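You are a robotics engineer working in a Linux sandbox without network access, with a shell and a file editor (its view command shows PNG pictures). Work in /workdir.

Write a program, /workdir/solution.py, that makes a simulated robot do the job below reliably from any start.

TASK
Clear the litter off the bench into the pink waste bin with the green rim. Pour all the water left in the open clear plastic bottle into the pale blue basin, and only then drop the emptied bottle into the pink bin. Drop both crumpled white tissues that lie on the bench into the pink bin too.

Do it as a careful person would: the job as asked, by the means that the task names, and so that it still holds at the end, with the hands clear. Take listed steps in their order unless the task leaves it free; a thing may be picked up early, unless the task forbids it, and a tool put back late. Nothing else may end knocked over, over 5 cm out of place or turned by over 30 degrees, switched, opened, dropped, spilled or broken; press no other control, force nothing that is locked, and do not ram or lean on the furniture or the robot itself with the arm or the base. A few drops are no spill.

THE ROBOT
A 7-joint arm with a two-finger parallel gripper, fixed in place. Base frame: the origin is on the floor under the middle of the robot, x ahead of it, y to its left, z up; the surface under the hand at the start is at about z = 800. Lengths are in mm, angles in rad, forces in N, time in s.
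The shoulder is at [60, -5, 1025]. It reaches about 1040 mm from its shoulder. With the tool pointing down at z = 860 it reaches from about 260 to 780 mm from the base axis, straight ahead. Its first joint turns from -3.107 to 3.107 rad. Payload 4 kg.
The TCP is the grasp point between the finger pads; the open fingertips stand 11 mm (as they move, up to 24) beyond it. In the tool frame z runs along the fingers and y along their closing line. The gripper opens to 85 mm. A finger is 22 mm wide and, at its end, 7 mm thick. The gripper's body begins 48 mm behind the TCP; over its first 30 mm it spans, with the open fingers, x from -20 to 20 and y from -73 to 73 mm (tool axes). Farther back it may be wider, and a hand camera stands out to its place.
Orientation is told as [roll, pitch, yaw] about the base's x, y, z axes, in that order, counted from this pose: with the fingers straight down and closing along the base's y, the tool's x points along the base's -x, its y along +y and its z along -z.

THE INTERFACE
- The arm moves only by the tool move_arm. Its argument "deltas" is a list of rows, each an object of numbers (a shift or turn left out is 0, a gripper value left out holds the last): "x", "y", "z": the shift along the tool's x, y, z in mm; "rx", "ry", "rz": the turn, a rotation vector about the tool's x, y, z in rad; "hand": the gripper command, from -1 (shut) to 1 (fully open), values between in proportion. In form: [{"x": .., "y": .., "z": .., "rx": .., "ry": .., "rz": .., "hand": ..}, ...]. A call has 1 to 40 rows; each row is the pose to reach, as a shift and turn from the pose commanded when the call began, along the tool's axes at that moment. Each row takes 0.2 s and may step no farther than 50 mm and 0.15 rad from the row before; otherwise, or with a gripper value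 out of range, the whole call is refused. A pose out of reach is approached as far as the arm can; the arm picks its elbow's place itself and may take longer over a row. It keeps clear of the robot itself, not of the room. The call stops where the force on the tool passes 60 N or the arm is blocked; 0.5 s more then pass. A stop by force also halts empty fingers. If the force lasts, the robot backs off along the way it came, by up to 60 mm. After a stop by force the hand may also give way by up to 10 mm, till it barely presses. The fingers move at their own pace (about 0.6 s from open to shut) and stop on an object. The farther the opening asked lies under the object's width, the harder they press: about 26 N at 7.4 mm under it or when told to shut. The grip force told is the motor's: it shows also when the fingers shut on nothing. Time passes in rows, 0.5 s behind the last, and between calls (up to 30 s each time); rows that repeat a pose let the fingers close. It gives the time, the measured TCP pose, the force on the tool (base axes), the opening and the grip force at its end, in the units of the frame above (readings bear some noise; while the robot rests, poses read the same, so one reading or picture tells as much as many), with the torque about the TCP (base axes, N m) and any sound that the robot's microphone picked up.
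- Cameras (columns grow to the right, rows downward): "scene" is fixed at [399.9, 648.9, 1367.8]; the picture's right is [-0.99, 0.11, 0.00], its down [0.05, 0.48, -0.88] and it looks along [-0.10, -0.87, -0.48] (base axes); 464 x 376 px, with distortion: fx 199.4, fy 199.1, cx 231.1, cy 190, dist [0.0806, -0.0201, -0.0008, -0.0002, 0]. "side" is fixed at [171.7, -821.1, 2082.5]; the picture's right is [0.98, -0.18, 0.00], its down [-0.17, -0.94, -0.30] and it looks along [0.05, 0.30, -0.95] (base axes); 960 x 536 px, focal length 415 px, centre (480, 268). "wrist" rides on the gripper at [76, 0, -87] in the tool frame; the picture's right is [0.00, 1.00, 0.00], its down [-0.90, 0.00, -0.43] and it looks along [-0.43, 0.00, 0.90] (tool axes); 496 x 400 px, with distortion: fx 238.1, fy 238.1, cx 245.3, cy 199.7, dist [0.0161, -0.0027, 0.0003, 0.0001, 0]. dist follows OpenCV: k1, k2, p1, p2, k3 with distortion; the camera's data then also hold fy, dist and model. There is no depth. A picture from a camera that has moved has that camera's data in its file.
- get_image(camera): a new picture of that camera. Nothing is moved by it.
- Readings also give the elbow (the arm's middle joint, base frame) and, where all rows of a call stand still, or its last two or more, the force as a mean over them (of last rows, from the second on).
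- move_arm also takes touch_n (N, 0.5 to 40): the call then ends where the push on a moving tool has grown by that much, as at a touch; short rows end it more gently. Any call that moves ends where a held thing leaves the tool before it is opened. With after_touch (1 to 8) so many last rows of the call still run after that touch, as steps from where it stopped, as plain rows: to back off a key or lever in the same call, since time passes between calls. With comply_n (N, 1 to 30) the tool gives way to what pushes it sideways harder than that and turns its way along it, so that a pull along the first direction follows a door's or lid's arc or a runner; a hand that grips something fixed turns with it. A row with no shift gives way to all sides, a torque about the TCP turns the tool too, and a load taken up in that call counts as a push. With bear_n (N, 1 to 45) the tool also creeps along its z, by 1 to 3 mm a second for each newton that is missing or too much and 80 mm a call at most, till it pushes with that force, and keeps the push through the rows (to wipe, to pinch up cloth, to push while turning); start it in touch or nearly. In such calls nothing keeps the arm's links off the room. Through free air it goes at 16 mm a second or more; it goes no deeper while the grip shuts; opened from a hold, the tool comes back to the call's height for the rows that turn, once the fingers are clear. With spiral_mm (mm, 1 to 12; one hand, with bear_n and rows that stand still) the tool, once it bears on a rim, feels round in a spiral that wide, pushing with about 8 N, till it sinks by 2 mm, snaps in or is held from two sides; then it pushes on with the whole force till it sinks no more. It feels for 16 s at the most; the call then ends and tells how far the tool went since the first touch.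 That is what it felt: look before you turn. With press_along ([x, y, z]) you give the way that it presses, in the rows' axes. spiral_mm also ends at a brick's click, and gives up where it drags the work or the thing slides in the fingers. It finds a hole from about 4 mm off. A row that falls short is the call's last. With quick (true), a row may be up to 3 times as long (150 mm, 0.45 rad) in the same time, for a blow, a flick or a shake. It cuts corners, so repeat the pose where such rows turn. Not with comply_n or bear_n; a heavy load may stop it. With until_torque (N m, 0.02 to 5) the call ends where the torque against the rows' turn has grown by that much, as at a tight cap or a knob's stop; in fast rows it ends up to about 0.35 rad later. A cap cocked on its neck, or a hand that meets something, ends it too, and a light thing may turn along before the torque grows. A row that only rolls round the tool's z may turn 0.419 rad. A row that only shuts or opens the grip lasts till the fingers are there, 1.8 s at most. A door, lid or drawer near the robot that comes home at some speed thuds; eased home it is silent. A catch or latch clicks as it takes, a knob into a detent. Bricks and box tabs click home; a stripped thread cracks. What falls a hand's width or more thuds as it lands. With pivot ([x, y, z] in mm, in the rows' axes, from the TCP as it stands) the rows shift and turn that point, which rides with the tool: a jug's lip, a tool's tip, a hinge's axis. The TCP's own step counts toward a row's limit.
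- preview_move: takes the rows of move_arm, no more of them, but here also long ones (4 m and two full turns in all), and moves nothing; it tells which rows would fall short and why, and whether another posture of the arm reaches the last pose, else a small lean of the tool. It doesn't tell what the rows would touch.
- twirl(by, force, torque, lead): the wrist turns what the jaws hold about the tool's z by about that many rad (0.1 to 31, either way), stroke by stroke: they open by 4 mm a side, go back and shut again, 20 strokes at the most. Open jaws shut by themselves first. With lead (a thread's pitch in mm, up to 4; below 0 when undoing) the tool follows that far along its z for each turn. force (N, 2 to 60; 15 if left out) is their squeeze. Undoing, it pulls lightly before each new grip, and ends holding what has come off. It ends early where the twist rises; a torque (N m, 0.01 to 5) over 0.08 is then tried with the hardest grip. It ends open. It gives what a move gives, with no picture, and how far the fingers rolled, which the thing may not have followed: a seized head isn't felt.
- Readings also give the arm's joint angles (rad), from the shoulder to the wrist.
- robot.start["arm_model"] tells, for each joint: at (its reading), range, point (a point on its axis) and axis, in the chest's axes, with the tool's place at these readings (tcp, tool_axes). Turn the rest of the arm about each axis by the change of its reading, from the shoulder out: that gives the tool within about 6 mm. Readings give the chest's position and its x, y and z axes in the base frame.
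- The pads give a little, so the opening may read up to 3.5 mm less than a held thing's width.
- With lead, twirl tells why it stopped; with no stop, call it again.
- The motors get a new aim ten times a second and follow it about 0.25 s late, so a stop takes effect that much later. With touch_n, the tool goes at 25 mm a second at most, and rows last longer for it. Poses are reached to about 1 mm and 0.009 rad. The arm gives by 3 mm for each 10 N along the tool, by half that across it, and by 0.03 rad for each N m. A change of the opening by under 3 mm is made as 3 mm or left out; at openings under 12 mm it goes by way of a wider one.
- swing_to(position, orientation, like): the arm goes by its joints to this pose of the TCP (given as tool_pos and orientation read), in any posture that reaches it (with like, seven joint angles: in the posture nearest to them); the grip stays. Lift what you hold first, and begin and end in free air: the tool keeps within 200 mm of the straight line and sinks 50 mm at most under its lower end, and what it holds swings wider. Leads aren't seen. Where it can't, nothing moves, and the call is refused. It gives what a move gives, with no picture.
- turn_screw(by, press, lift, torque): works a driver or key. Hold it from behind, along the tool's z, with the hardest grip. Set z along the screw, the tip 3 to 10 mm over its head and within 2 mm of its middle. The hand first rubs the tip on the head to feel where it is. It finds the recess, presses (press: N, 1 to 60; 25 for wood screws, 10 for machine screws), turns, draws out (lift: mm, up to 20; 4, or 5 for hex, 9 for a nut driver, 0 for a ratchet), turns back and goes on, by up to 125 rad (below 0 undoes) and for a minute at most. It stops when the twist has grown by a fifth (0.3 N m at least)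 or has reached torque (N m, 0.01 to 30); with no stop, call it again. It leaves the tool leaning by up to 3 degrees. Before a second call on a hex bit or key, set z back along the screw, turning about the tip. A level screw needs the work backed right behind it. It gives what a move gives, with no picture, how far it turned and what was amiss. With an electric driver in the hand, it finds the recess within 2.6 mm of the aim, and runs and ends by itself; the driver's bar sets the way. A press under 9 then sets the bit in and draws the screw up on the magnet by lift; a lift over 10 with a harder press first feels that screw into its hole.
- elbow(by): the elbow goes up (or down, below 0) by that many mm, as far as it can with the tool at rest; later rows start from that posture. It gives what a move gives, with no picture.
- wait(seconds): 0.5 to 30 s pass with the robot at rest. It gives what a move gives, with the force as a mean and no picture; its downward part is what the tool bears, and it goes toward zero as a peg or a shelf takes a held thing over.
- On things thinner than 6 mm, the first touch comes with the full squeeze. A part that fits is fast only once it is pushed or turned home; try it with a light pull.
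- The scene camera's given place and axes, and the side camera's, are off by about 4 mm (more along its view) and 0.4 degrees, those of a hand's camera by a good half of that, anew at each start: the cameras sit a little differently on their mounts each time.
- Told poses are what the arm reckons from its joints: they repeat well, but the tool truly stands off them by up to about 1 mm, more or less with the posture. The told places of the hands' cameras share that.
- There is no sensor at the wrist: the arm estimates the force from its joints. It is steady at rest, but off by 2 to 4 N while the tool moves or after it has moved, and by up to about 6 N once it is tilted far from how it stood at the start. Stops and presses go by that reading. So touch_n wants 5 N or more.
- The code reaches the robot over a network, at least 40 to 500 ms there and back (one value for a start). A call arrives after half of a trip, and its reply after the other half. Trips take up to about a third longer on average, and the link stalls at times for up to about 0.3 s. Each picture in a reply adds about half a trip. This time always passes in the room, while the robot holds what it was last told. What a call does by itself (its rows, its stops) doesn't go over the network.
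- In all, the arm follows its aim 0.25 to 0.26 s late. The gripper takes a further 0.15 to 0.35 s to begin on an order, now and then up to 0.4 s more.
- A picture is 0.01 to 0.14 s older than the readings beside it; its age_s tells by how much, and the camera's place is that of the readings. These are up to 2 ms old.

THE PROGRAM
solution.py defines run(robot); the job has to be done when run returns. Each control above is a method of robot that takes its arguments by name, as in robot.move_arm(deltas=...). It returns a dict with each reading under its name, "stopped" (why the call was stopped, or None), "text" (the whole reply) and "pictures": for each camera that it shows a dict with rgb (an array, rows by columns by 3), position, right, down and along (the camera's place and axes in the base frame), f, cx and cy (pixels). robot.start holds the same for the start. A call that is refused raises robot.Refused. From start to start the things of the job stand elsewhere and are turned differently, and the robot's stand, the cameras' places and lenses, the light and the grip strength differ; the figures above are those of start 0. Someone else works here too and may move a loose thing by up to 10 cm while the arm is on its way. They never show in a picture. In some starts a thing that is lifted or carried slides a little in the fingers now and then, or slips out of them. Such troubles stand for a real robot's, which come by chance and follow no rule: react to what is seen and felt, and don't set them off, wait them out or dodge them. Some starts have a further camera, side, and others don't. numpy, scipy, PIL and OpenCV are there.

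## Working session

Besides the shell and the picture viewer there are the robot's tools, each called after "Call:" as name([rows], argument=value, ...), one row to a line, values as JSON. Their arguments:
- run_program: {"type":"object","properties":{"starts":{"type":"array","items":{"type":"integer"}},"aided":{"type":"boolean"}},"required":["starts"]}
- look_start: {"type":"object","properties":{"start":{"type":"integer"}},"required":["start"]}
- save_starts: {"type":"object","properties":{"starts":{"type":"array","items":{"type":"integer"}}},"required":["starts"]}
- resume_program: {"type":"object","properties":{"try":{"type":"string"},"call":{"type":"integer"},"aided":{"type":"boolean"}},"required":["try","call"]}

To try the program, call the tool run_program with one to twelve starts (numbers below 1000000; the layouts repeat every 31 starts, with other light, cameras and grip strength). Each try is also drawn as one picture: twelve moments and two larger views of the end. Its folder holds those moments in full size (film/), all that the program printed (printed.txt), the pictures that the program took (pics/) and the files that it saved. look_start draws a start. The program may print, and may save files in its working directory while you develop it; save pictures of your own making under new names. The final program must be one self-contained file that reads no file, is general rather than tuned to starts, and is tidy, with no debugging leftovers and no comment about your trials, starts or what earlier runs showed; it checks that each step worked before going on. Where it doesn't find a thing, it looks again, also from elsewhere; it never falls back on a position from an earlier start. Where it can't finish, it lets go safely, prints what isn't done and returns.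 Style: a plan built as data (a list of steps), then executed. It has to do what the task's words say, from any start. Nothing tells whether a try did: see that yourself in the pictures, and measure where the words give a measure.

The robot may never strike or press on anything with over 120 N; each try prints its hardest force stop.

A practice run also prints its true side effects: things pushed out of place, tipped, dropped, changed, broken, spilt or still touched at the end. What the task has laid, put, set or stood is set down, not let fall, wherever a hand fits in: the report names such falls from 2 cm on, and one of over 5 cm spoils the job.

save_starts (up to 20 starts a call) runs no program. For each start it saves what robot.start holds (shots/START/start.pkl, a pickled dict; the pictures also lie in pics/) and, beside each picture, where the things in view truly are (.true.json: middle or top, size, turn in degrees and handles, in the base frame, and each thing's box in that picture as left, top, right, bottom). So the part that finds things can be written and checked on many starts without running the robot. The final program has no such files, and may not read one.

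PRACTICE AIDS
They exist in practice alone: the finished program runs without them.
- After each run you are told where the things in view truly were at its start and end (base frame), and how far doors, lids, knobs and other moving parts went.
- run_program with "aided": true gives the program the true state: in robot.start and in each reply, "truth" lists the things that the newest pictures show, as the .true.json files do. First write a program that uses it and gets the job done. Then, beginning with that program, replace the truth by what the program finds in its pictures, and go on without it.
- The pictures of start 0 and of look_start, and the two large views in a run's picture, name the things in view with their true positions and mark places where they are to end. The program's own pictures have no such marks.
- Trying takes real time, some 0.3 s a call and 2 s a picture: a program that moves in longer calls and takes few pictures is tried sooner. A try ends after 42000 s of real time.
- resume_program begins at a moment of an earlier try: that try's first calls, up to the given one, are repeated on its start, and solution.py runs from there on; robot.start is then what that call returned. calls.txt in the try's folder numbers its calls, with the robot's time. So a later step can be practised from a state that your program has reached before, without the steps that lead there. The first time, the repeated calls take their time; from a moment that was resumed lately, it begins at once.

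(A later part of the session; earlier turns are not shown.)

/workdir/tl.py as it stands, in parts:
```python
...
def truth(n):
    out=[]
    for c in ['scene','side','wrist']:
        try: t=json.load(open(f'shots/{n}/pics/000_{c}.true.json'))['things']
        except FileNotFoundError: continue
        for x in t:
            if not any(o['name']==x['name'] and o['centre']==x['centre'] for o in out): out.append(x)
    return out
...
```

View /workdir/v/a.png

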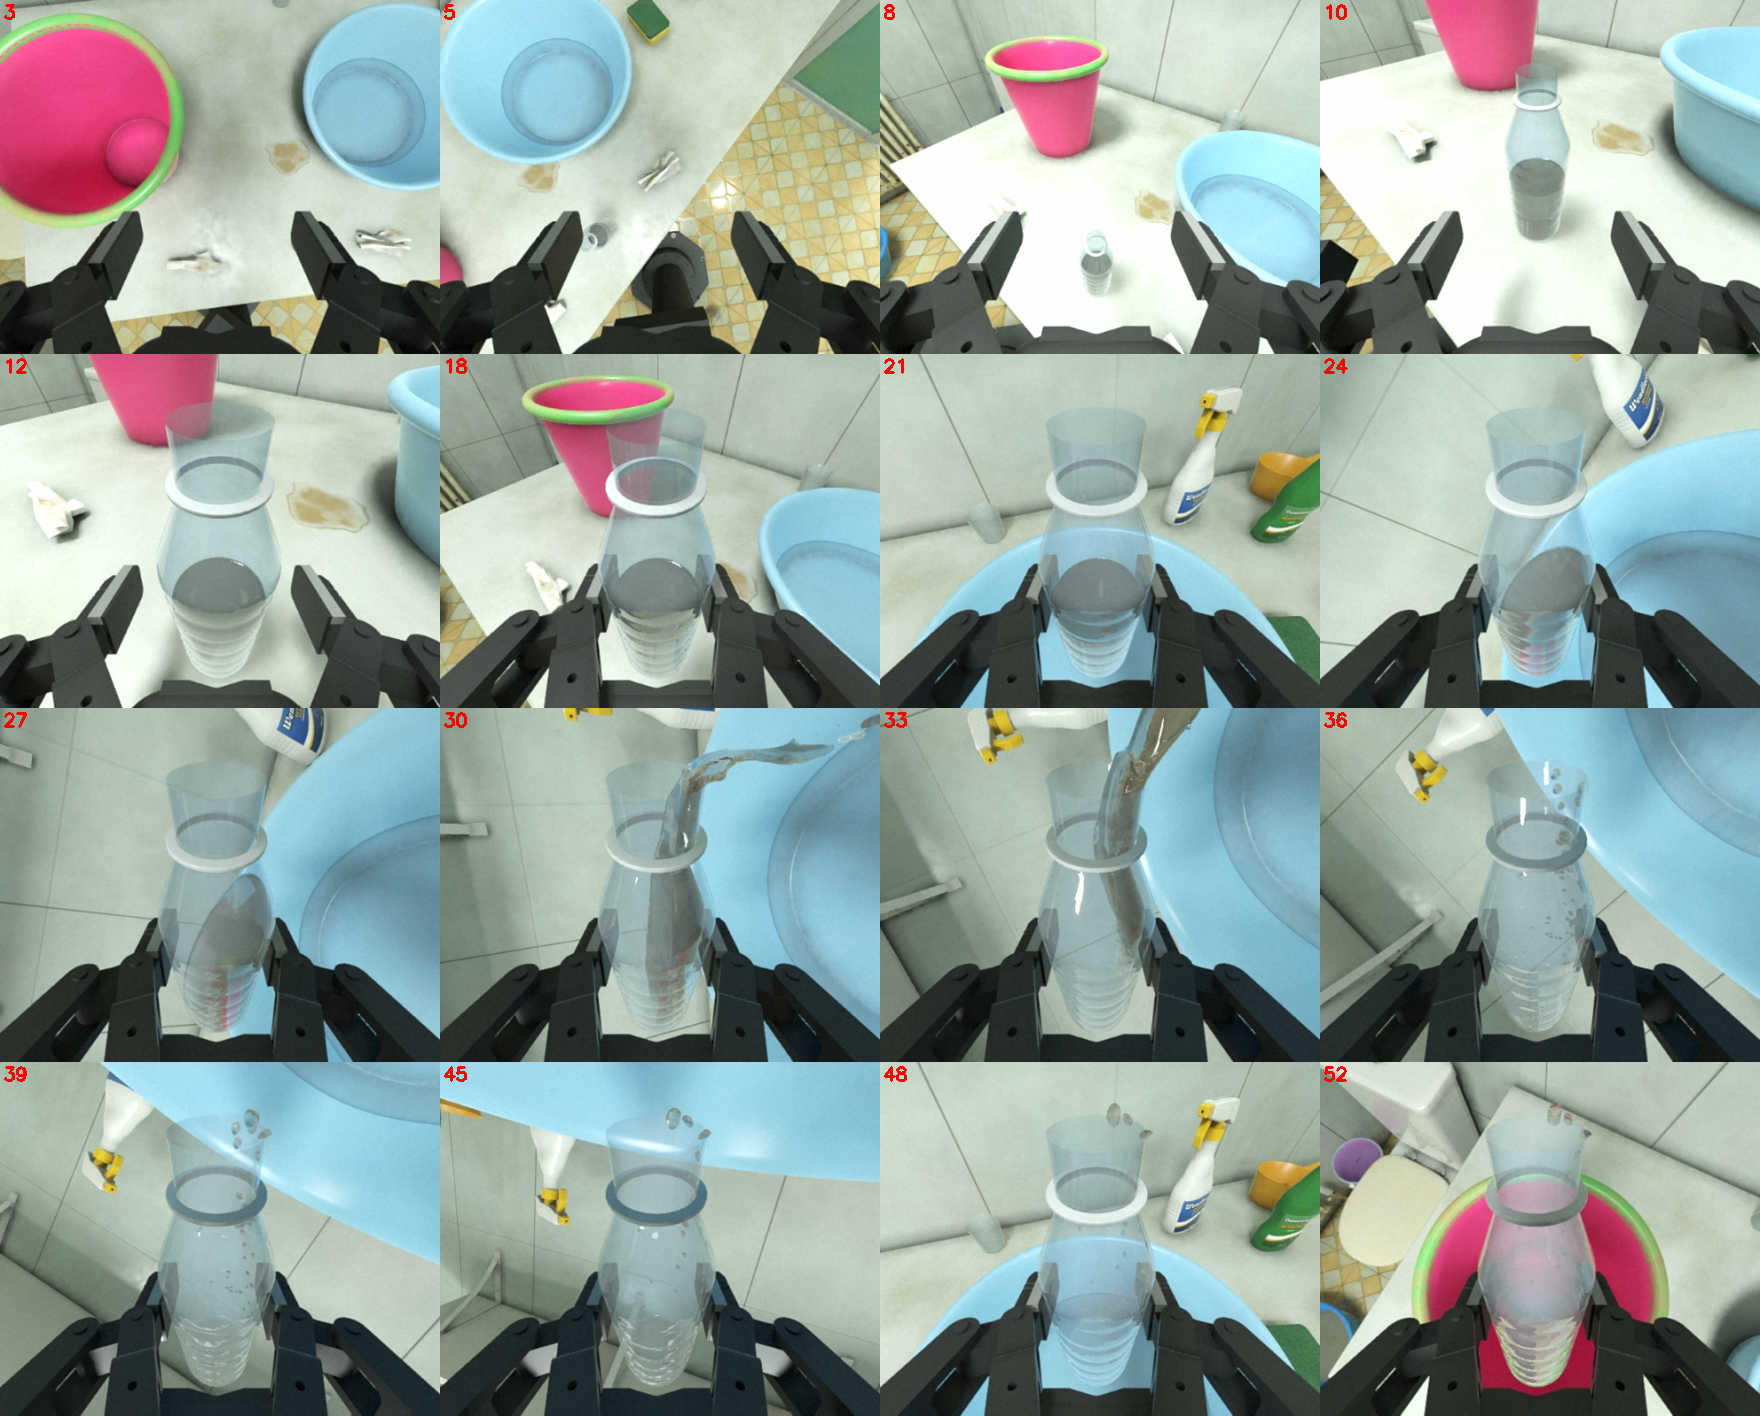

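```bash
cd /workdir; mkdir -p src; cat > src/a_base.py <<'E'
"""Clears the litter off the bench: the bottle is emptied into the basin and binned, then both tissues.

Lengths are in mm and angles in rad, in the robot's base frame.
"""
import itertools
from collections import namedtuple

import cv2
import numpy as np
from scipy.optimize import least_squares
from scipy.spatial.transform import Rotation

UP = np.array([0.0, 0.0, 1.0])
BENCH_Z = 800.0

# Round things, as (height over the foot, radius) from the foot up.
BIN = np.array([[0, 86], [238, 127], [250, 142.5], [258, 136]])
BASIN = np.array([[0, 128], [40, 152], [116, 174], [125, 185.5], [131, 181]])
BOTTLE = np.array([[0, 23], [8, 25], [100, 25], [135, 13], [158, 13]])

# The hand as balls (x, y, z, radius) in the tool frame: fingers, body, wrist, cameras.
HAND = np.array([
    [0, 48, 0, 13], [0, -48, 0, 13], [0, 56, -32, 17], [0, -56, -32, 17], [0, 56, -65, 19], [0, -56, -65, 19],
    [0, 0, -75, 30], [0, 0, -115, 45], [0, 0, -160, 47], [0, 0, -210, 47], [0, 0, -260, 48], [0, 0, -310, 56],
    [84, 0, -100, 26], [56, 25, -162, 27], [56, -25, -162, 27], [-45, 0, -103, 25]], float)
FULL_OPENING = 85.0


class Trouble(Exception):
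    """A step did not work out; it may be tried again."""


# ---------------------------------------------------------------- geometry

def turn(vector):
    return cv2.Rodrigues(np.asarray(vector, float))[0]


def turn_between(first, second):
    """The rotation vector from one attitude to another, in the axes of the first."""
    return Rotation.from_matrix(first.T @ second).as_rotvec()


def wrap(angle):
    return (angle + np.pi) % (2 * np.pi) - np.pi


def heading(azimuth):
    return np.array([np.cos(azimuth), np.sin(azimuth), 0.0])


def attitude(azimuth, dip, roll=0.0):
    """Tool axes with the fingers along an azimuth, dipped under the level; unrolled, the camera is on top."""
    z = heading(azimuth) * np.cos(dip) - UP * np.sin(dip)
    x = heading(azimuth) * np.sin(dip) + UP * np.cos(dip)
    return np.column_stack([x, np.cross(z, x), z]) @ turn([0, 0, roll])


def at(xy, z):
    return np.array([xy[0], xy[1], z], float)


def distance(a, b):
    return float(np.hypot(a[0] - b[0], a[1] - b[1]))


def fill_in(poses, step=40.0, swing=0.12):
    """The poses along straight lines through the given ones, without the first."""
    path = []
    for (p0, r0), (p1, r1) in zip(poses, poses[1:]):
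        w = turn_between(r0, r1)
        n = int(max(np.linalg.norm(p1 - p0) / step, np.linalg.norm(w) / swing)) + 1
        path += [(p0 + (p1 - p0) * k / n, r0 @ turn(w * k / n)) for k in range(1, n + 1)]
    return path


def gap_to(balls, centre, profile):
    """The least gap between some balls and a round thing on the bench, taken as a hollow shell."""
    points = np.column_stack([balls[:, 2] - BENCH_Z, np.hypot(*(balls[:, :2] - centre).T)])
    starts, edges = profile[:-1], np.diff(profile, axis=0)
    offsets = points[:, None] - starts
    along = np.clip((offsets * edges).sum(-1) / (edges ** 2).sum(-1), 0, 1)
    return float((np.linalg.norm(offsets - along[..., None] * edges, axis=-1).min(1) - balls[:, 3]).min())
E
cat > src/b_arm.py <<'E'


# ---------------------------------------------------------------- the arm

class Kinematics:
    """The arm's model. A posture has the elbow up and the wrist bent to one side (+1) or the other (-1)."""

    def __init__(self, start):
        model = start["arm_model"]
        chest, origin = np.array(start["chest axes"]).T, np.array(start["chest position"])
        self.zero, self.limits = np.array(model["at"]), np.array(model["range"])
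        self.points = np.array(model["point"]) @ chest.T + origin
        self.axes = np.array(model["axis"]) @ chest.T
        self.tcp, self.tool = chest @ model["tcp"] + origin, chest @ np.array(model["tool_axes"]).T
        self.shoulder = at(self.points[0], self.points[1][2])
        self.lengths = np.linalg.norm(np.diff([*self.points[1::2], self.tcp], axis=0), axis=1)

    def forward(self, joints):
        """The tool's place and axes, and the places of the elbow and the wrist."""
        axes, shift, places = np.eye(3), np.zeros(3), []
        for point, axis, angle in zip(self.points, self.axes, joints - self.zero):
            places.append(axes @ point + shift)
            step = turn(axis * angle)
            shift, axes = shift + axes @ (point - step @ point), axes @ step
        return axes @ self.tcp + shift, axes @ self.tool, places[3], places[5]

    def posture(self, place, axes, side):
        """Joint angles for a pose, to within a centimetre or so; None if it is out of reach."""
        upper, fore, hand = self.lengths
        reach = place - hand * axes[:, 2] - self.shoulder
        cosine = (reach @ reach - upper ** 2 - fore ** 2) / (2 * upper * fore)
        if abs(cosine) > 0.96:
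            return None
        elbow, base = np.arccos(cosine), np.arctan2(reach[1], reach[0])
        lift = np.arctan2(np.hypot(*reach[:2]), reach[2]) - np.arctan2(fore * np.sin(elbow), upper + fore * cosine)
        m = (turn([0, 0, base]) @ turn([0, lift + elbow, 0])).T @ axes
        return np.array([base, lift, 0.0, elbow, -np.arctan2(side * m[1, 2], side * m[0, 2]),
                         side * np.arccos(np.clip(m[2, 2], -1, 1)), np.arctan2(side * m[2, 1], side * m[2, 0])])

    def slack(self, joints):
        """How far the joint that is nearest to its limit can still turn."""
        return float(np.minimum(joints - self.limits[:, 0], self.limits[:, 1] - joints).min())

    def azimuth(self, xy):
        return float(np.arctan2(xy[1] - self.shoulder[1], xy[0] - self.shoulder[0]))

    def around(self, azimuth, radius, z):
        return at(self.shoulder + radius * heading(azimuth), z)


class Arm:
    """Moves the robot by poses in the base frame and keeps its latest readings."""

    def __init__(self, robot):
        self.robot = robot
        self.model = Kinematics(robot.start)
        self.read(robot.start)

    def read(self, reply):
        self.place = np.array(reply["tool_pos"], float)
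        self.axes = Rotation.from_euler("xyz", reply["orientation"]).as_matrix() @ np.diag([-1.0, 1.0, -1.0])
        self.joints = np.array(reply["joint angles"], float)
        self.width = reply["gripper_width"]
        self.squeeze = reply["finger_force"]
        return reply.get("stopped")

    @property
    def pose(self):
        return self.place, self.axes

    @property
    def side(self):
        return 1 if self.joints[5] >= 0 else -1

    def rows(self, path, opening=None, **options):
        """One row for each pose; returns why the robot stopped early, or None."""
        for first in range(0, len(path), 40):
            rows = [dict(zip(("x", "y", "z", "rx", "ry", "rz"),
                             map(float, [*self.axes.T @ (place - self.place), *turn_between(self.axes, axes)])))
                    for place, axes in path[first:first + 40]]
            if opening is not None:
                rows[0]["hand"] = 2 * opening / FULL_OPENING - 1
            stopped = self.read(self.robot.move_arm(deltas=rows, **options))
            if stopped:
                return stopped
        return None

    def move(self, *poses, step=35.0, swing=0.12):
        """Along straight lines through the poses."""
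        stopped = self.rows(fill_in([self.pose, *poses], step, swing))
        if stopped:
            raise Trouble(f"the arm stopped: {stopped}")
        place, axes = poses[-1]
        if np.linalg.norm(place - self.place) > 12 or np.linalg.norm(turn_between(self.axes, axes)) > 0.1:
            raise Trouble("the arm fell short of its aim")

    def swing(self, place, axes, joints):
        """By the joints to a pose in the given posture, in hops short enough to keep near that way."""
        start = self.joints
        hops = int(np.abs(joints - start)[:6].max() / 1.3) + 1
        for k in range(1, hops + 1):
            like = start + (joints - start) * k / hops
            p, r = (place, axes) if k == hops else self.model.forward(like)[:2]
            angles = Rotation.from_matrix(r @ np.diag([-1.0, 1.0, -1.0])).as_euler("xyz")
            stopped = self.read(self.robot.swing_to(position=p.tolist(), orientation=angles.tolist(),
                                                    like=like.tolist()))
            if stopped:
                raise Trouble(f"the arm stopped: {stopped}")

    def grip(self, opening):
        self.rows([self.pose] * 4, opening)

    def wait(self, seconds):
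        self.read(self.robot.wait(seconds=seconds))

    def look(self, camera="wrist"):
        return View(self.robot.get_image(camera=camera)["pictures"][camera], self.pose if camera == "wrist" else None)
E
cat > src/d_plan.py <<'E'


# ---------------------------------------------------------------- planning

GRIP_HEIGHT = 76.0      # where the bottle is held, over its foot
STAND_OFF = 80.0        # how far from the bottle the hand stops for a close look
CARRY_Z = 1070.0        # the held bottle clears the basin's rim
POUR_Z = 1025.0
SAFE_Z = 1150.0         # the fingers clear everything on the bench
MIN_ROOM = 10.0
NOTHING = np.zeros((0, 4))


class Planner:
    """Picks poses and ways with room to spare, from where things were last seen."""

    def __init__(self, model):
        self.model = model
        self.bin = self.basin = self.bottle = None
        self.load = NOTHING

    def room(self, joints, pose=None, past_bottle=True):
        """The least gap round the arm in a posture; a joint near its limit counts as a small gap."""
        if joints is None:
            return -np.inf
        place, axes, elbow, wrist = self.model.forward(joints)
        if pose is not None:
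            place, axes = pose
        hand = np.vstack([HAND, self.load])
        hand = np.column_stack([hand[:, :3] @ axes.T + place, hand[:, 3]])
        balls = np.vstack([hand, [[*(wrist + (elbow - wrist) * t), 55] for t in (0.25, 0.5, 0.75, 1)]])
        out, z, size = np.hypot(*(balls[:, :2] - self.model.shoulder[:2]).T), balls[:, 2], balls[:, 3]
        column = np.hypot(out, np.maximum(z - self.model.shoulder[2] - 60, 0)) - size - 60
        shelf = np.maximum(700 - out, 1400 - z) - size
        bench = (z - size)[6:len(HAND)] - BENCH_Z
        gaps = [200 * self.model.slack(joints), column[:len(hand)].min(), shelf.min(), bench.min()]
        things = [(self.bin, BIN), (self.basin, BASIN), (self.bottle if past_bottle else None, BOTTLE)]
        return min(gaps + [gap_to(balls, centre, shape) for centre, shape in things if centre is not None])

    def room_along(self, poses, side, past_bottle=True):
        """The least gap along straight lines through the poses, with the wrist bent to one side."""
        least, last = np.inf, None
        for pose in [poses[0], *fill_in(poses, 50.0, 0.3)]:
            joints = self.model.posture(*pose, side)
            least = min(least, self.room(joints, pose, past_bottle))
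            if least < 0 or last is not None and np.abs(joints - last).max() > 1.2:
                return -np.inf
            last = joints
        return least

    def route(self, joints, start, goal, side):
        """Straight up, over by the joints and straight down: the two upper poses and the second one's posture."""
        options = []
        for top in (0.0, 1000.0, 1080.0, SAFE_Z, SAFE_Z + 80):
            first, second = [(at(place, max(place[2], top)), axes) for place, axes in (start, goal)]
            begin = joints if top <= start[0][2] else self.model.posture(*first, 1 if joints[5] >= 0 else -1)
            end = self.model.posture(*second, side)
            if begin is None or end is None or min(map(self.model.slack, (begin, end))) < 0.03:
                continue
            way = [begin + (end - begin) * t for t in np.linspace(0, 1, 16)]
            lowest = min(self.model.forward(q)[0][2] for q in way)
            room = min(self.room(q) for q in way)
            options.append((min(room, 60) + 0.1 * min(lowest - SAFE_Z, 0) - 0.001 * top, room, first, second, end))
        options = [o for o in options if o[1] >= MIN_ROOM]
        return max(options, key=lambda o: o[0])[2:] if options else None

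    def bottle_grasp(self):
        """Azimuth, dip and wrist side of a grasp on the standing bottle from which it can be poured."""
        options = []
        for dip, offset, side in itertools.product(np.radians([20, 28]), np.radians(range(-130, 131, 10)), (1, -1)):
            azimuth = self.model.azimuth(self.bottle) + offset
            hover, before, grasp, lifted = self.bottle_poses(azimuth, dip)
            room = self.room_along([hover, before, grasp, lifted], side, past_bottle=False)
            if room >= MIN_ROOM:
                options.append((min(room, 70) - 150 * dip - 8 * abs(offset - 0.7), azimuth, dip, side))
        for _, azimuth, dip, side in sorted(options, reverse=True):
            if self.pouring(self.bottle_poses(azimuth, dip)[3], side, dip):
                return azimuth, dip, side
        raise Trouble("there is no room to take the bottle from its side")

    def bottle_poses(self, azimuth, dip):
        axes, place = attitude(azimuth, dip), at(self.bottle, BENCH_Z + GRIP_HEIGHT)
        before = place - STAND_OFF * axes[:, 2]
        return [(p, axes) for p in (at(before, CARRY_Z), before, place, at(place, CARRY_Z))]

    def carry_poses(self, start, goal):
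        """Between two poses of the same dip, with the wrist going round the shoulder."""
        hand = self.model.lengths[2]
        wrists = [place - hand * axes[:, 2] for place, axes in (start, goal)]
        a0, a1 = map(self.model.azimuth, wrists)
        r0, r1 = (distance(w, self.model.shoulder) for w in wrists)
        w = turn_between(start[1], goal[1])
        poses = []
        for t in np.linspace(0, 1, 9):
            axes = start[1] @ turn(w * t)
            wrist = self.model.around(a0 + wrap(a1 - a0) * t, r0 + (r1 - r0) * t, (1 - t) * wrists[0][2] + t * wrists[1][2])
            poses.append((wrist + hand * axes[:, 2], axes))
        return poses

    def pour_pose(self, azimuth, dip, sense, roll):
        """The pose at which the bottle, rolled so far, pours into the middle of the basin."""
        mouth = (BOTTLE[-1, 0] - GRIP_HEIGHT) * np.array([np.cos(dip), 0, -np.sin(dip)])
        level = np.interp(roll, [np.pi / 2, np.pi], [dip, np.radians(6)])
        spout = attitude(azimuth, level, sense * max(roll, np.pi / 2)) @ mouth
        z = np.interp(roll, [0, np.pi / 3], [CARRY_Z, POUR_Z])
        return at(self.basin - 1.35 * spout[:2], z), attitude(azimuth, level, sense * roll)

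    def pouring(self, start, side, dip):
        """Azimuth and sense of roll for pouring, coming from a pose with the bottle upright; None without room."""
        options = []
        for offset, sense in itertools.product(np.radians(range(-60, 61, 15)), (1, -1)):
            azimuth = self.model.azimuth(self.basin) + offset
            pour = [self.pour_pose(azimuth, dip, sense, roll) for roll in np.radians([0, 60, 90, 130, 170])]
            room = self.room_along(self.carry_poses(start, pour[0]) + pour[1:], side, past_bottle=False)
            if room >= MIN_ROOM:
                bend = min(abs(self.model.posture(*pose, side)[5]) for pose in pour)
                options.append((min(room, 60) + 40 * min(bend, 0.6) - 10 * abs(offset), azimuth, sense))
        return max(options)[1:] if options else None

    def pinch(self, place, across, opening):
        """Poses (above, near, at) for taking a lying thing from above, the fingers closing along an azimuth."""
        options = []
        leans = [(0.0, 0.0)] + list(itertools.product((0.2, 0.4, 0.6), np.radians(range(0, 360, 45))))
        for (lean, towards), skew, flip in itertools.product(leans, (0, -0.35, 0.35, -0.8, 0.8), (1, -1)):
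            penalty = 60 * lean + 25 * abs(skew)
            if options and 45 - penalty <= max(o[0] for o in options):
                continue
            axes = turn(lean * heading(towards)) @ attitude(across + skew + flip * np.pi / 2, np.pi / 2)
            tips = [[x, s * (w / 2 + 7), out] for x in (-11, 11) for s in (-1, 1) for w, out in ((0, 24), (opening, 19))]
            grasp = at(place, place[2] + 2.5 - (np.array(tips) @ axes[2]).min())
            near = grasp - 110 * axes[:, 2]
            for shift in (0.0, 50.0):
                away = at(near[:2] - self.bin, 0) / distance(near, self.bin)
                poses = [(p, axes) for p in (at(near + shift * away, SAFE_Z - 50), near + 0.4 * shift * away, grasp)]
                room = self.room_along(poses, 1)
                if room >= MIN_ROOM:
                    options.append((min(room, 45) - penalty - 0.05 * shift, len(options), poses))
        if not options:
            raise Trouble("there is no room for the hand beside it")
        return max(options)[2]

    def over_bin(self, joints, low_z):
        """Poses (above, within) for letting go in the bin, with the wrist turned little from the given posture."""
        options = []
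        for dip, roll in itertools.product(np.radians([60, 70, 80]), np.radians(range(-135, 136, 45))):
            axes = attitude(self.model.azimuth(self.bin), dip, roll)
            poses = [(at(self.bin, z), axes) for z in (SAFE_Z + 30, low_z)]
            room = self.room_along(poses, 1)
            if room >= MIN_ROOM:
                twist = abs(self.model.posture(*poses[0], 1)[6] - joints[6])
                options.append((min(room, 30) - 4 * twist + 5 * dip, len(options), poses))
        if not options:
            raise Trouble("the bin is out of reach")
        return max(options)[2]
E
cat > src/c_see.py <<'E'


class View:
    def __init__(self, picture, pose=None):
        self.picture = picture
E
cat > ev2.py <<'E'
from tl import *
import time
exec(open('src/a_base.py').read()+open('src/b_arm.py').read()+open('src/d_plan.py').read())
np.set_printoptions(precision=2,suppress=True,linewidth=200)
for n in range(31):
    K=Kinematics(start(n));T=truth(n); g=lambda k:[np.array(t['centre'][:2]) for t in T if k in t['name']]
    P=Planner(K);P.bottle,P.basin,P.bin=g('bottle')[0],g('basin')[0],g('bin')[0]
    t0=time.time()
    az,dip,side=P.bottle_grasp();ps=P.bottle_poses(az,dip);paz,sense=P.pouring(ps[3],side,dip)
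    q=K.posture(*ps[2],side)
    assert np.linalg.norm(K.forward(q)[0]-ps[2][0])<15 and np.linalg.norm(turn_between(K.forward(q)[1],ps[2][1]))<.01
    s=f"{n} da {np.degrees(az-K.azimuth(P.bottle)):.0f} dip {np.degrees(dip):.0f} side {side} room {P.room_along(ps,side,False):.0f} q {q[4:]} pour {np.degrees(paz-K.azimuth(P.basin)):.0f} {sense} {K.posture(*P.pour_pose(paz,dip,sense,0),side)[4:]} {K.posture(*P.pour_pose(paz,dip,sense,2.97),side)[4:]} {time.time()-t0:.1f}s"
    P.bottle=None;t0=time.time()
    for t in T:
        if 'tissue' in t['name']:
            C=np.array(t['corners'])[:,:2];d=np.linalg.svd(C-C.mean(0))[2][1]
            ps=P.pinch(at(t['centre'],800),np.arctan2(d[1],d[0]),70)
            s+=f" | {P.room_along(ps,1):.0f} lean {np.degrees(np.arccos(-ps[0][1][2,2])):.0f} sh {distance(ps[0][0],ps[2][0]):.0f}"
    ps=P.over_bin(np.zeros(7),1010)
    print(s,f"bin {P.room_along(ps,1):.0f} {time.time()-t0:.1f}s")
E
python3 ev2.py
```

```text
0 da 50 dip 20 side -1 room 44 q [ 1.66 -1.22  0.03] pour 15 -1 [ 1.35 -0.55 -1.1 ] [ 0.59 -0.83  2.61] 0.3s | 60 lean 0 sh 0 | 43 lean 0 sh 50 bin 47 0.0s
1 da 50 dip 20 side -1 room 44 q [ 1.64 -1.22 -0.  ] pour 30 -1 [ 1.79 -0.82 -1.51] [ 1.1  -0.89  2.21] 0.3s | 49 lean 0 sh 50 | 34 lean 0 sh 0 bin 53 0.1s
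2 da 50 dip 20 side -1 room 44 q [ 1.64 -1.22 -0.01] pour 15 -1 [ 1.91 -0.51 -1.77] [ 0.78 -0.57  2.33] 0.3s | 46 lean 0 sh 50 | 45 lean 0 sh 0 bin 44 0.0s
3 da 40 dip 20 side -1 room 44 q [ 1.31 -1.22 -0.02] pour 15 -1 [ 1.36 -0.54 -1.12] [ 0.59 -0.82  2.6 ] 0.3s | 45 lean 0 sh 50 | 34 lean 0 sh 0 bin 53 0.1s
4 da 60 dip 20 side -1 room 44 q [ 1.88 -1.25 -0.1 ] pour 30 -1 [ 1.74 -0.82 -1.43] [ 1.07 -0.92  2.26] 0.3s | 61 lean 0 sh 0 | 64 lean 0 sh 0 bin 47 0.0s
5 da 50 dip 20 side -1 room 44 q [ 1.63 -1.22 -0.01] pour 15 -1 [ 1.37 -0.54 -1.12] [ 0.59 -0.82  2.6 ] 0.3s | 58 lean 0 sh 50 | 37 lean 0 sh 50 bin 53 0.1s
6 da 50 dip 20 side -1 room 44 q [ 1.59 -1.22 -0.11] pour 30 -1 [ 1.82 -0.83 -1.55] [ 1.11 -0.88  2.18] 0.3s | 56 lean 0 sh 0 | 63 lean 0 sh 0 bin 51 0.0s
7 da 40 dip 20 side -1 room 40 q [ 1.28 -1.15 -0.21] pour 30 -1 [ 1.92 -0.85 -1.7 ] [ 1.17 -0.83  2.09] 0.3s | 42 lean 0 sh 50 | 34 lean 0 sh 0 bin 46 0.1s
8 da 50 dip 20 side -1 room 44 q [ 1.57 -1.22 -0.15] pour 30 -1 [ 1.86 -0.83 -1.61] [ 1.13 -0.86  2.15] 0.3s | 60 lean 0 sh 0 | 72 lean 0 sh 0 bin 51 0.0s
9 da 60 dip 20 side -1 room 44 q [ 1.93 -1.23 -0.02] pour 15 -1 [ 1.36 -0.54 -1.12] [ 0.59 -0.82  2.6 ] 0.3s | 50 lean 0 sh 0 | 37 lean 0 sh 50 bin 53 0.1s
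10 da 50 dip 20 side -1 room 44 q [ 1.65 -1.22  0.02] pour 30 -1 [ 1.76 -0.82 -1.46] [ 1.08 -0.91  2.24] 0.3s | 53 lean 0 sh 0 | 36 lean 0 sh 50 bin 53 0.1s
11 da 60 dip 20 side -1 room 44 q [ 1.95 -1.22 -0.  ] pour 15 -1 [ 1.32 -0.55 -1.06] [ 0.58 -0.85  2.62] 0.3s | 45 lean 11 sh 22 | 72 lean 0 sh 0 bin 53 0.1s
12 da 50 dip 20 side -1 room 44 q [ 1.64 -1.22 -0.01] pour 30 -1 [ 1.82 -0.83 -1.55] [ 1.11 -0.87  2.18] 0.3s | 52 lean 0 sh 0 | 34 lean 0 sh 0 bin 42 0.1s
13 da 50 dip 20 side 1 room 29 q [-1.61  1.18  2.77] pour 30 1 [-1.91  0.59  2.2 ] [-2.14  0.9  -0.49] 0.2s | 47 lean 0 sh 0 | 47 lean 0 sh 0 bin 53 0.0s
14 da 60 dip 20 side -1 room 44 q [ 1.86 -1.25 -0.11] pour 30 -1 [ 1.75 -0.82 -1.45] [ 1.08 -0.91  2.25] 0.3s | 61 lean 0 sh 0 | 63 lean 0 sh 0 bin 53 0.0s
15 da 60 dip 20 side -1 room 43 q [ 1.98 -1.21  0.04] pour 15 -1 [ 1.33 -0.55 -1.07] [ 0.58 -0.85  2.62] 0.3s | 44 lean 0 sh 0 | 58 lean 0 sh 0 bin 53 0.0s
16 da 60 dip 20 side -1 room 44 q [ 1.94 -1.22 -0.  ] pour 30 -1 [ 1.84 -0.83 -1.58] [ 1.12 -0.87  2.16] 0.3s | 65 lean 0 sh 0 | 54 lean 11 sh 22 bin 53 0.1s
17 da 40 dip 20 side -1 room 44 q [ 1.3  -1.21 -0.06] pour 30 -1 [ 1.79 -0.82 -1.5 ] [ 1.1  -0.89  2.21] 0.3s | 39 lean 0 sh 50 | 37 lean 0 sh 50 bin 53 0.1s
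18 da 60 dip 20 side -1 room 44 q [ 1.9  -1.24 -0.06] pour 30 -1 [ 1.95 -0.86 -1.75] [ 1.18 -0.82  2.07] 0.3s | 58 lean 0 sh 0 | 64 lean 0 sh 0 bin 53 0.0s
19 da 50 dip 20 side -1 room 44 q [ 1.58 -1.22 -0.14] pour 30 -1 [ 1.79 -0.82 -1.5 ] [ 1.1  -0.89  2.21] 0.3s | 49 lean 0 sh 0 | 38 lean 0 sh 50 bin 53 0.1s
20 da 60 dip 20 side -1 room 44 q [ 1.87 -1.25 -0.11] pour 15 -1 [ 1.31 -0.56 -1.04] [ 0.58 -0.87  2.63] 0.3s | 60 lean 0 sh 0 | 72 lean 0 sh 0 bin 53 0.0s
21 da 40 dip 20 side -1 room 44 q [ 1.31 -1.21 -0.03] pour 30 -1 [ 1.83 -0.83 -1.57] [ 1.12 -0.87  2.17] 0.3s | 54 lean 0 sh 0 | 45 lean 0 sh 0 bin 42 0.0s
22 da 50 dip 20 side -1 room 44 q [ 1.65 -1.22  0.02] pour 30 -1 [ 1.94 -0.85 -1.74] [ 1.18 -0.82  2.07] 0.3s | 61 lean 0 sh 0 | 64 lean 0 sh 0 bin 53 0.0s
23 da 60 dip 20 side -1 room 44 q [ 1.91 -1.24 -0.04] pour 15 -1 [ 1.29 -0.57 -1.02] [ 0.57 -0.88  2.64] 0.3s | 46 lean 11 sh 22 | 72 lean 0 sh 0 bin 53 0.1s
24 da 40 dip 20 side -1 room 44 q [ 1.29 -1.2  -0.08] pour 30 -1 [ 1.73 -0.82 -1.42] [ 1.07 -0.92  2.27] 0.3s | 68 lean 0 sh 0 | 45 lean 0 sh 0 bin 40 0.0s
25 da 50 dip 20 side -1 room 44 q [ 1.58 -1.22 -0.14] pour 30 -1 [ 1.97 -0.86 -1.77] [ 1.19 -0.82  2.05] 0.3s | 60 lean 0 sh 0 | 64 lean 0 sh 0 bin 53 0.0s
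26 da 60 dip 20 side -1 room 44 q [ 1.88 -1.25 -0.09] pour 30 -1 [ 1.76 -0.82 -1.46] [ 1.08 -0.9   2.24] 0.3s | 71 lean 0 sh 0 | 46 lean 0 sh 0 bin 33 0.0s
27 da 50 dip 20 side -1 room 44 q [ 1.64 -1.22  0.01] pour 30 -1 [ 1.95 -0.86 -1.76] [ 1.18 -0.82  2.06] 0.3s | 43 lean 0 sh 0 | 49 lean 11 sh 22 bin 53 0.1s
28 da 60 dip 20 side -1 room 44 q [ 1.96 -1.21  0.02] pour -15 1 [-1.19 -0.63  0.87] [-0.55 -0.99 -2.71] 0.3s | 44 lean 11 sh 22 | 57 lean 0 sh 0 bin 53 0.1s
29 da 50 dip 20 side -1 room 43 q [ 1.66 -1.22  0.04] pour 15 -1 [ 1.31 -0.56 -1.04] [ 0.58 -0.87  2.63] 0.3s | 60 lean 0 sh 0 | 50 lean 0 sh 0 bin 42 0.0s
30 da 50 dip 20 side -1 room 44 q [ 1.64 -1.22  0.01] pour 15 -1 [ 1.3  -0.56 -1.04] [ 0.58 -0.87  2.63] 0.3s | 46 lean 11 sh 22 | 72 lean 0 sh 0 bin 53 0.1s
```

```bash
cd /workdir; python3 - <<'E'
s=open('src/d_plan.py').read()
s=s.replace("""            if least < 0 or last is not None and np.abs(joints - last).max() > 1.2:
                return -np.inf
            last = joints
""","""            if least < 0 or last is not None and np.abs(joints - last).max() > 1.2:
                return -np.inf
            least, last = min(least, 100 * abs(joints[5])), joints
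""")
s=s.replace("""                bend = min(abs(self.model.posture(*pose, side)[5]) for pose in pour)
                options.append((min(room, 60) + 40 * min(bend, 0.6) - 10 * abs(offset), azimuth, sense))
""","""                options.append((min(room, 60) - 10 * abs(offset) + 10 * np.sign(offset), azimuth, sense))
""").replace(" + 10 * np.sign(offset)","")
open('src/d_plan.py','w').write(s)
E
cat > exp2.py <<'E'

import json
np.set_printoptions(precision=2,suppress=True,linewidth=200)
class Spy:
    def __init__(s,r):
        s.r=r;s.start=r.start;s.Refused=r.Refused;s.truth=r.start.get('truth',[]);s.n=0;s.tag='';s.log=open('log.jsonl','w')
    def __getattr__(s,k):
        f=getattr(s.r,k)
        def g(**kw):
            o=f(**kw);s.n+=1
            if k=='get_image':
                s.truth=o.get('truth',[])
                s.log.write(json.dumps(dict(n=s.n,tag=s.tag,truth=s.truth,text=o['text'],pos=list(map(float,o['pictures'][kw['camera']]['position']))))+'\n');s.log.flush()
            else:
                extra=[l for l in o['text'].split('\n') if l.split(':')[0] not in ('time','tool_pos','orientation','force','ft_torque','gripper_width','finger_force','joint angles','elbow','chest position','chest axes','mean force') and not l.startswith('truth')]
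                print(s.n,s.tag,k[:5],o['time'],o['tool_pos'],np.array(o['joint angles']),np.array(kw['like']) if 'like' in kw else '',o['gripper_width'],o['finger_force'],o['stopped'] or '',extra or '')
            return o
        return g
def run(robot):
    robot=Spy(robot);arm=Arm(robot);K=arm.model;P=Planner(K)
    known={}
    def look(tag):
        robot.tag=tag;arm.look();note()
    def note():
        for t in robot.truth:
            key=t['name']
            if 'tissue' in key: continue
            if key in known and distance(known[key]['centre'],t['centre'])>8 and 'bottle' not in key: print('MOVED',key,known[key]['centre'],t['centre'])
            known[key]=t
        P.bin=np.array(known['pink waste bin']['centre'][:2]);P.basin=np.array(known['pale blue basin']['centre'][:2])
    bottle=lambda:known['empty water bottle']
    def travel(pose,side):
        r=P.route(arm.joints,arm.pose,pose,side)
        first,second,end=r
        if first[0][2]>arm.place[2]+2: arm.move(first)
        arm.swing(*second,end)
        if second[0][2]>pose[0][2]+2: arm.move(pose)
    note();P.bottle=np.array(bottle()['centre'][:2])
    tis=[t for t in robot.truth if 'tissue' in t['name']]
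    a1,a0=K.azimuth(P.bin),K.azimuth(P.basin)
    for k,az in enumerate((a1-.05,(a0+a1)/2-.15,a0-.3)):
        travel((K.around(az,340,1230),attitude(az,np.radians(78))),1);look('survey')
    for k in range(3):
        P.bottle=np.array(bottle()['centre'][:2])
        az,dip,side=P.bottle_grasp();hover,before,grasp,lifted=P.bottle_poses(az,dip)
        travel(hover,side);look('hover')
        if distance(bottle()['centre'],P.bottle)>10: print('MOVED bottle hover',P.bottle,bottle());continue
        arm.move(before);look('before')
        if distance(bottle()['centre'],P.bottle)>10: print('MOVED bottle before',P.bottle,bottle());continue
        break
    arm.move(grasp,step=20);look('between');print(bottle())
    arm.grip(44);P.bottle=None
    try:
        arm.move(lifted,step=20);look('lifted');print(bottle(),arm.place)
        paz,sense=P.pouring(arm.pose,side,dip)
        arm.move(*P.carry_poses(arm.pose,P.pour_pose(paz,dip,sense,0))[1:],step=25);look('overbasin');print(bottle(),arm.place)
        rolls=list(range(6,60,6))+list(range(60,124,2))+list(range(124,171,5))
        print(arm.rows([P.pour_pose(paz,dip,sense,r) for r in np.radians(rolls)]));look('inverted');print(bottle(),arm.place)
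        arm.wait(2);look('inverted2')
        arm.move(*[P.pour_pose(paz,dip,sense,r) for r in np.radians([130,90,60,0])]);look('upright');print(bottle(),arm.place)
        P.load=np.array([[*(attitude(0,dip).T@UP*h),25] for h in (-55,0,60)])
        above,within=P.over_bin(np.zeros(7),1010)
        travel(above,1);look('binbottle');print(bottle(),arm.place)
        arm.move(P.over_bin(np.zeros(7),1010)[1]);arm.grip(85);arm.move(above);look('binned')
    except Trouble as e:
        print('TROUBLE',e);look('trouble');print(bottle(),arm.place);arm.wait(2);look('trouble');print(bottle(),arm.place);arm.grip(85)
    P.load=NOTHING
    for t in tis:
      try:
        for k in range(3):
            C=np.array(t['corners'])[:,:2];d=np.linalg.svd(C-C.mean(0))[2][1]
            above,near,grasp=P.pinch(at(t['centre'],800),np.arctan2(d[1],d[0]),70)
            travel(above,1);arm.grip(70);look('tabove');arm.move(near);look('tnear')
            t2=min([x for x in robot.truth if 'tissue' in x['name']],key=lambda x:distance(x['centre'],t['centre']))
            if distance(t2['centre'],t['centre'])<10: break
            print('MOVED tissue',t['centre'],t2['centre']);t=t2
        arm.move(grasp,step=20);arm.grip(0);arm.move(near,above);look('theld')
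        above,within=P.over_bin(arm.joints,1010)
        travel(above,1);look('tbin');arm.move(P.over_bin(arm.joints,1010)[1]);arm.grip(85);arm.move(above);look('tbinned')
      except Trouble as e:
        print('TROUBLE',e);look('trouble');print([x['centre'] for x in robot.truth if 'tissue' in x['name']],arm.place);arm.grip(85)
    arm.grip(0);look('shut');arm.grip(85)
E
cat src/[a-d]_*.py exp2.py > solution.py
```

```text
(no output)
```

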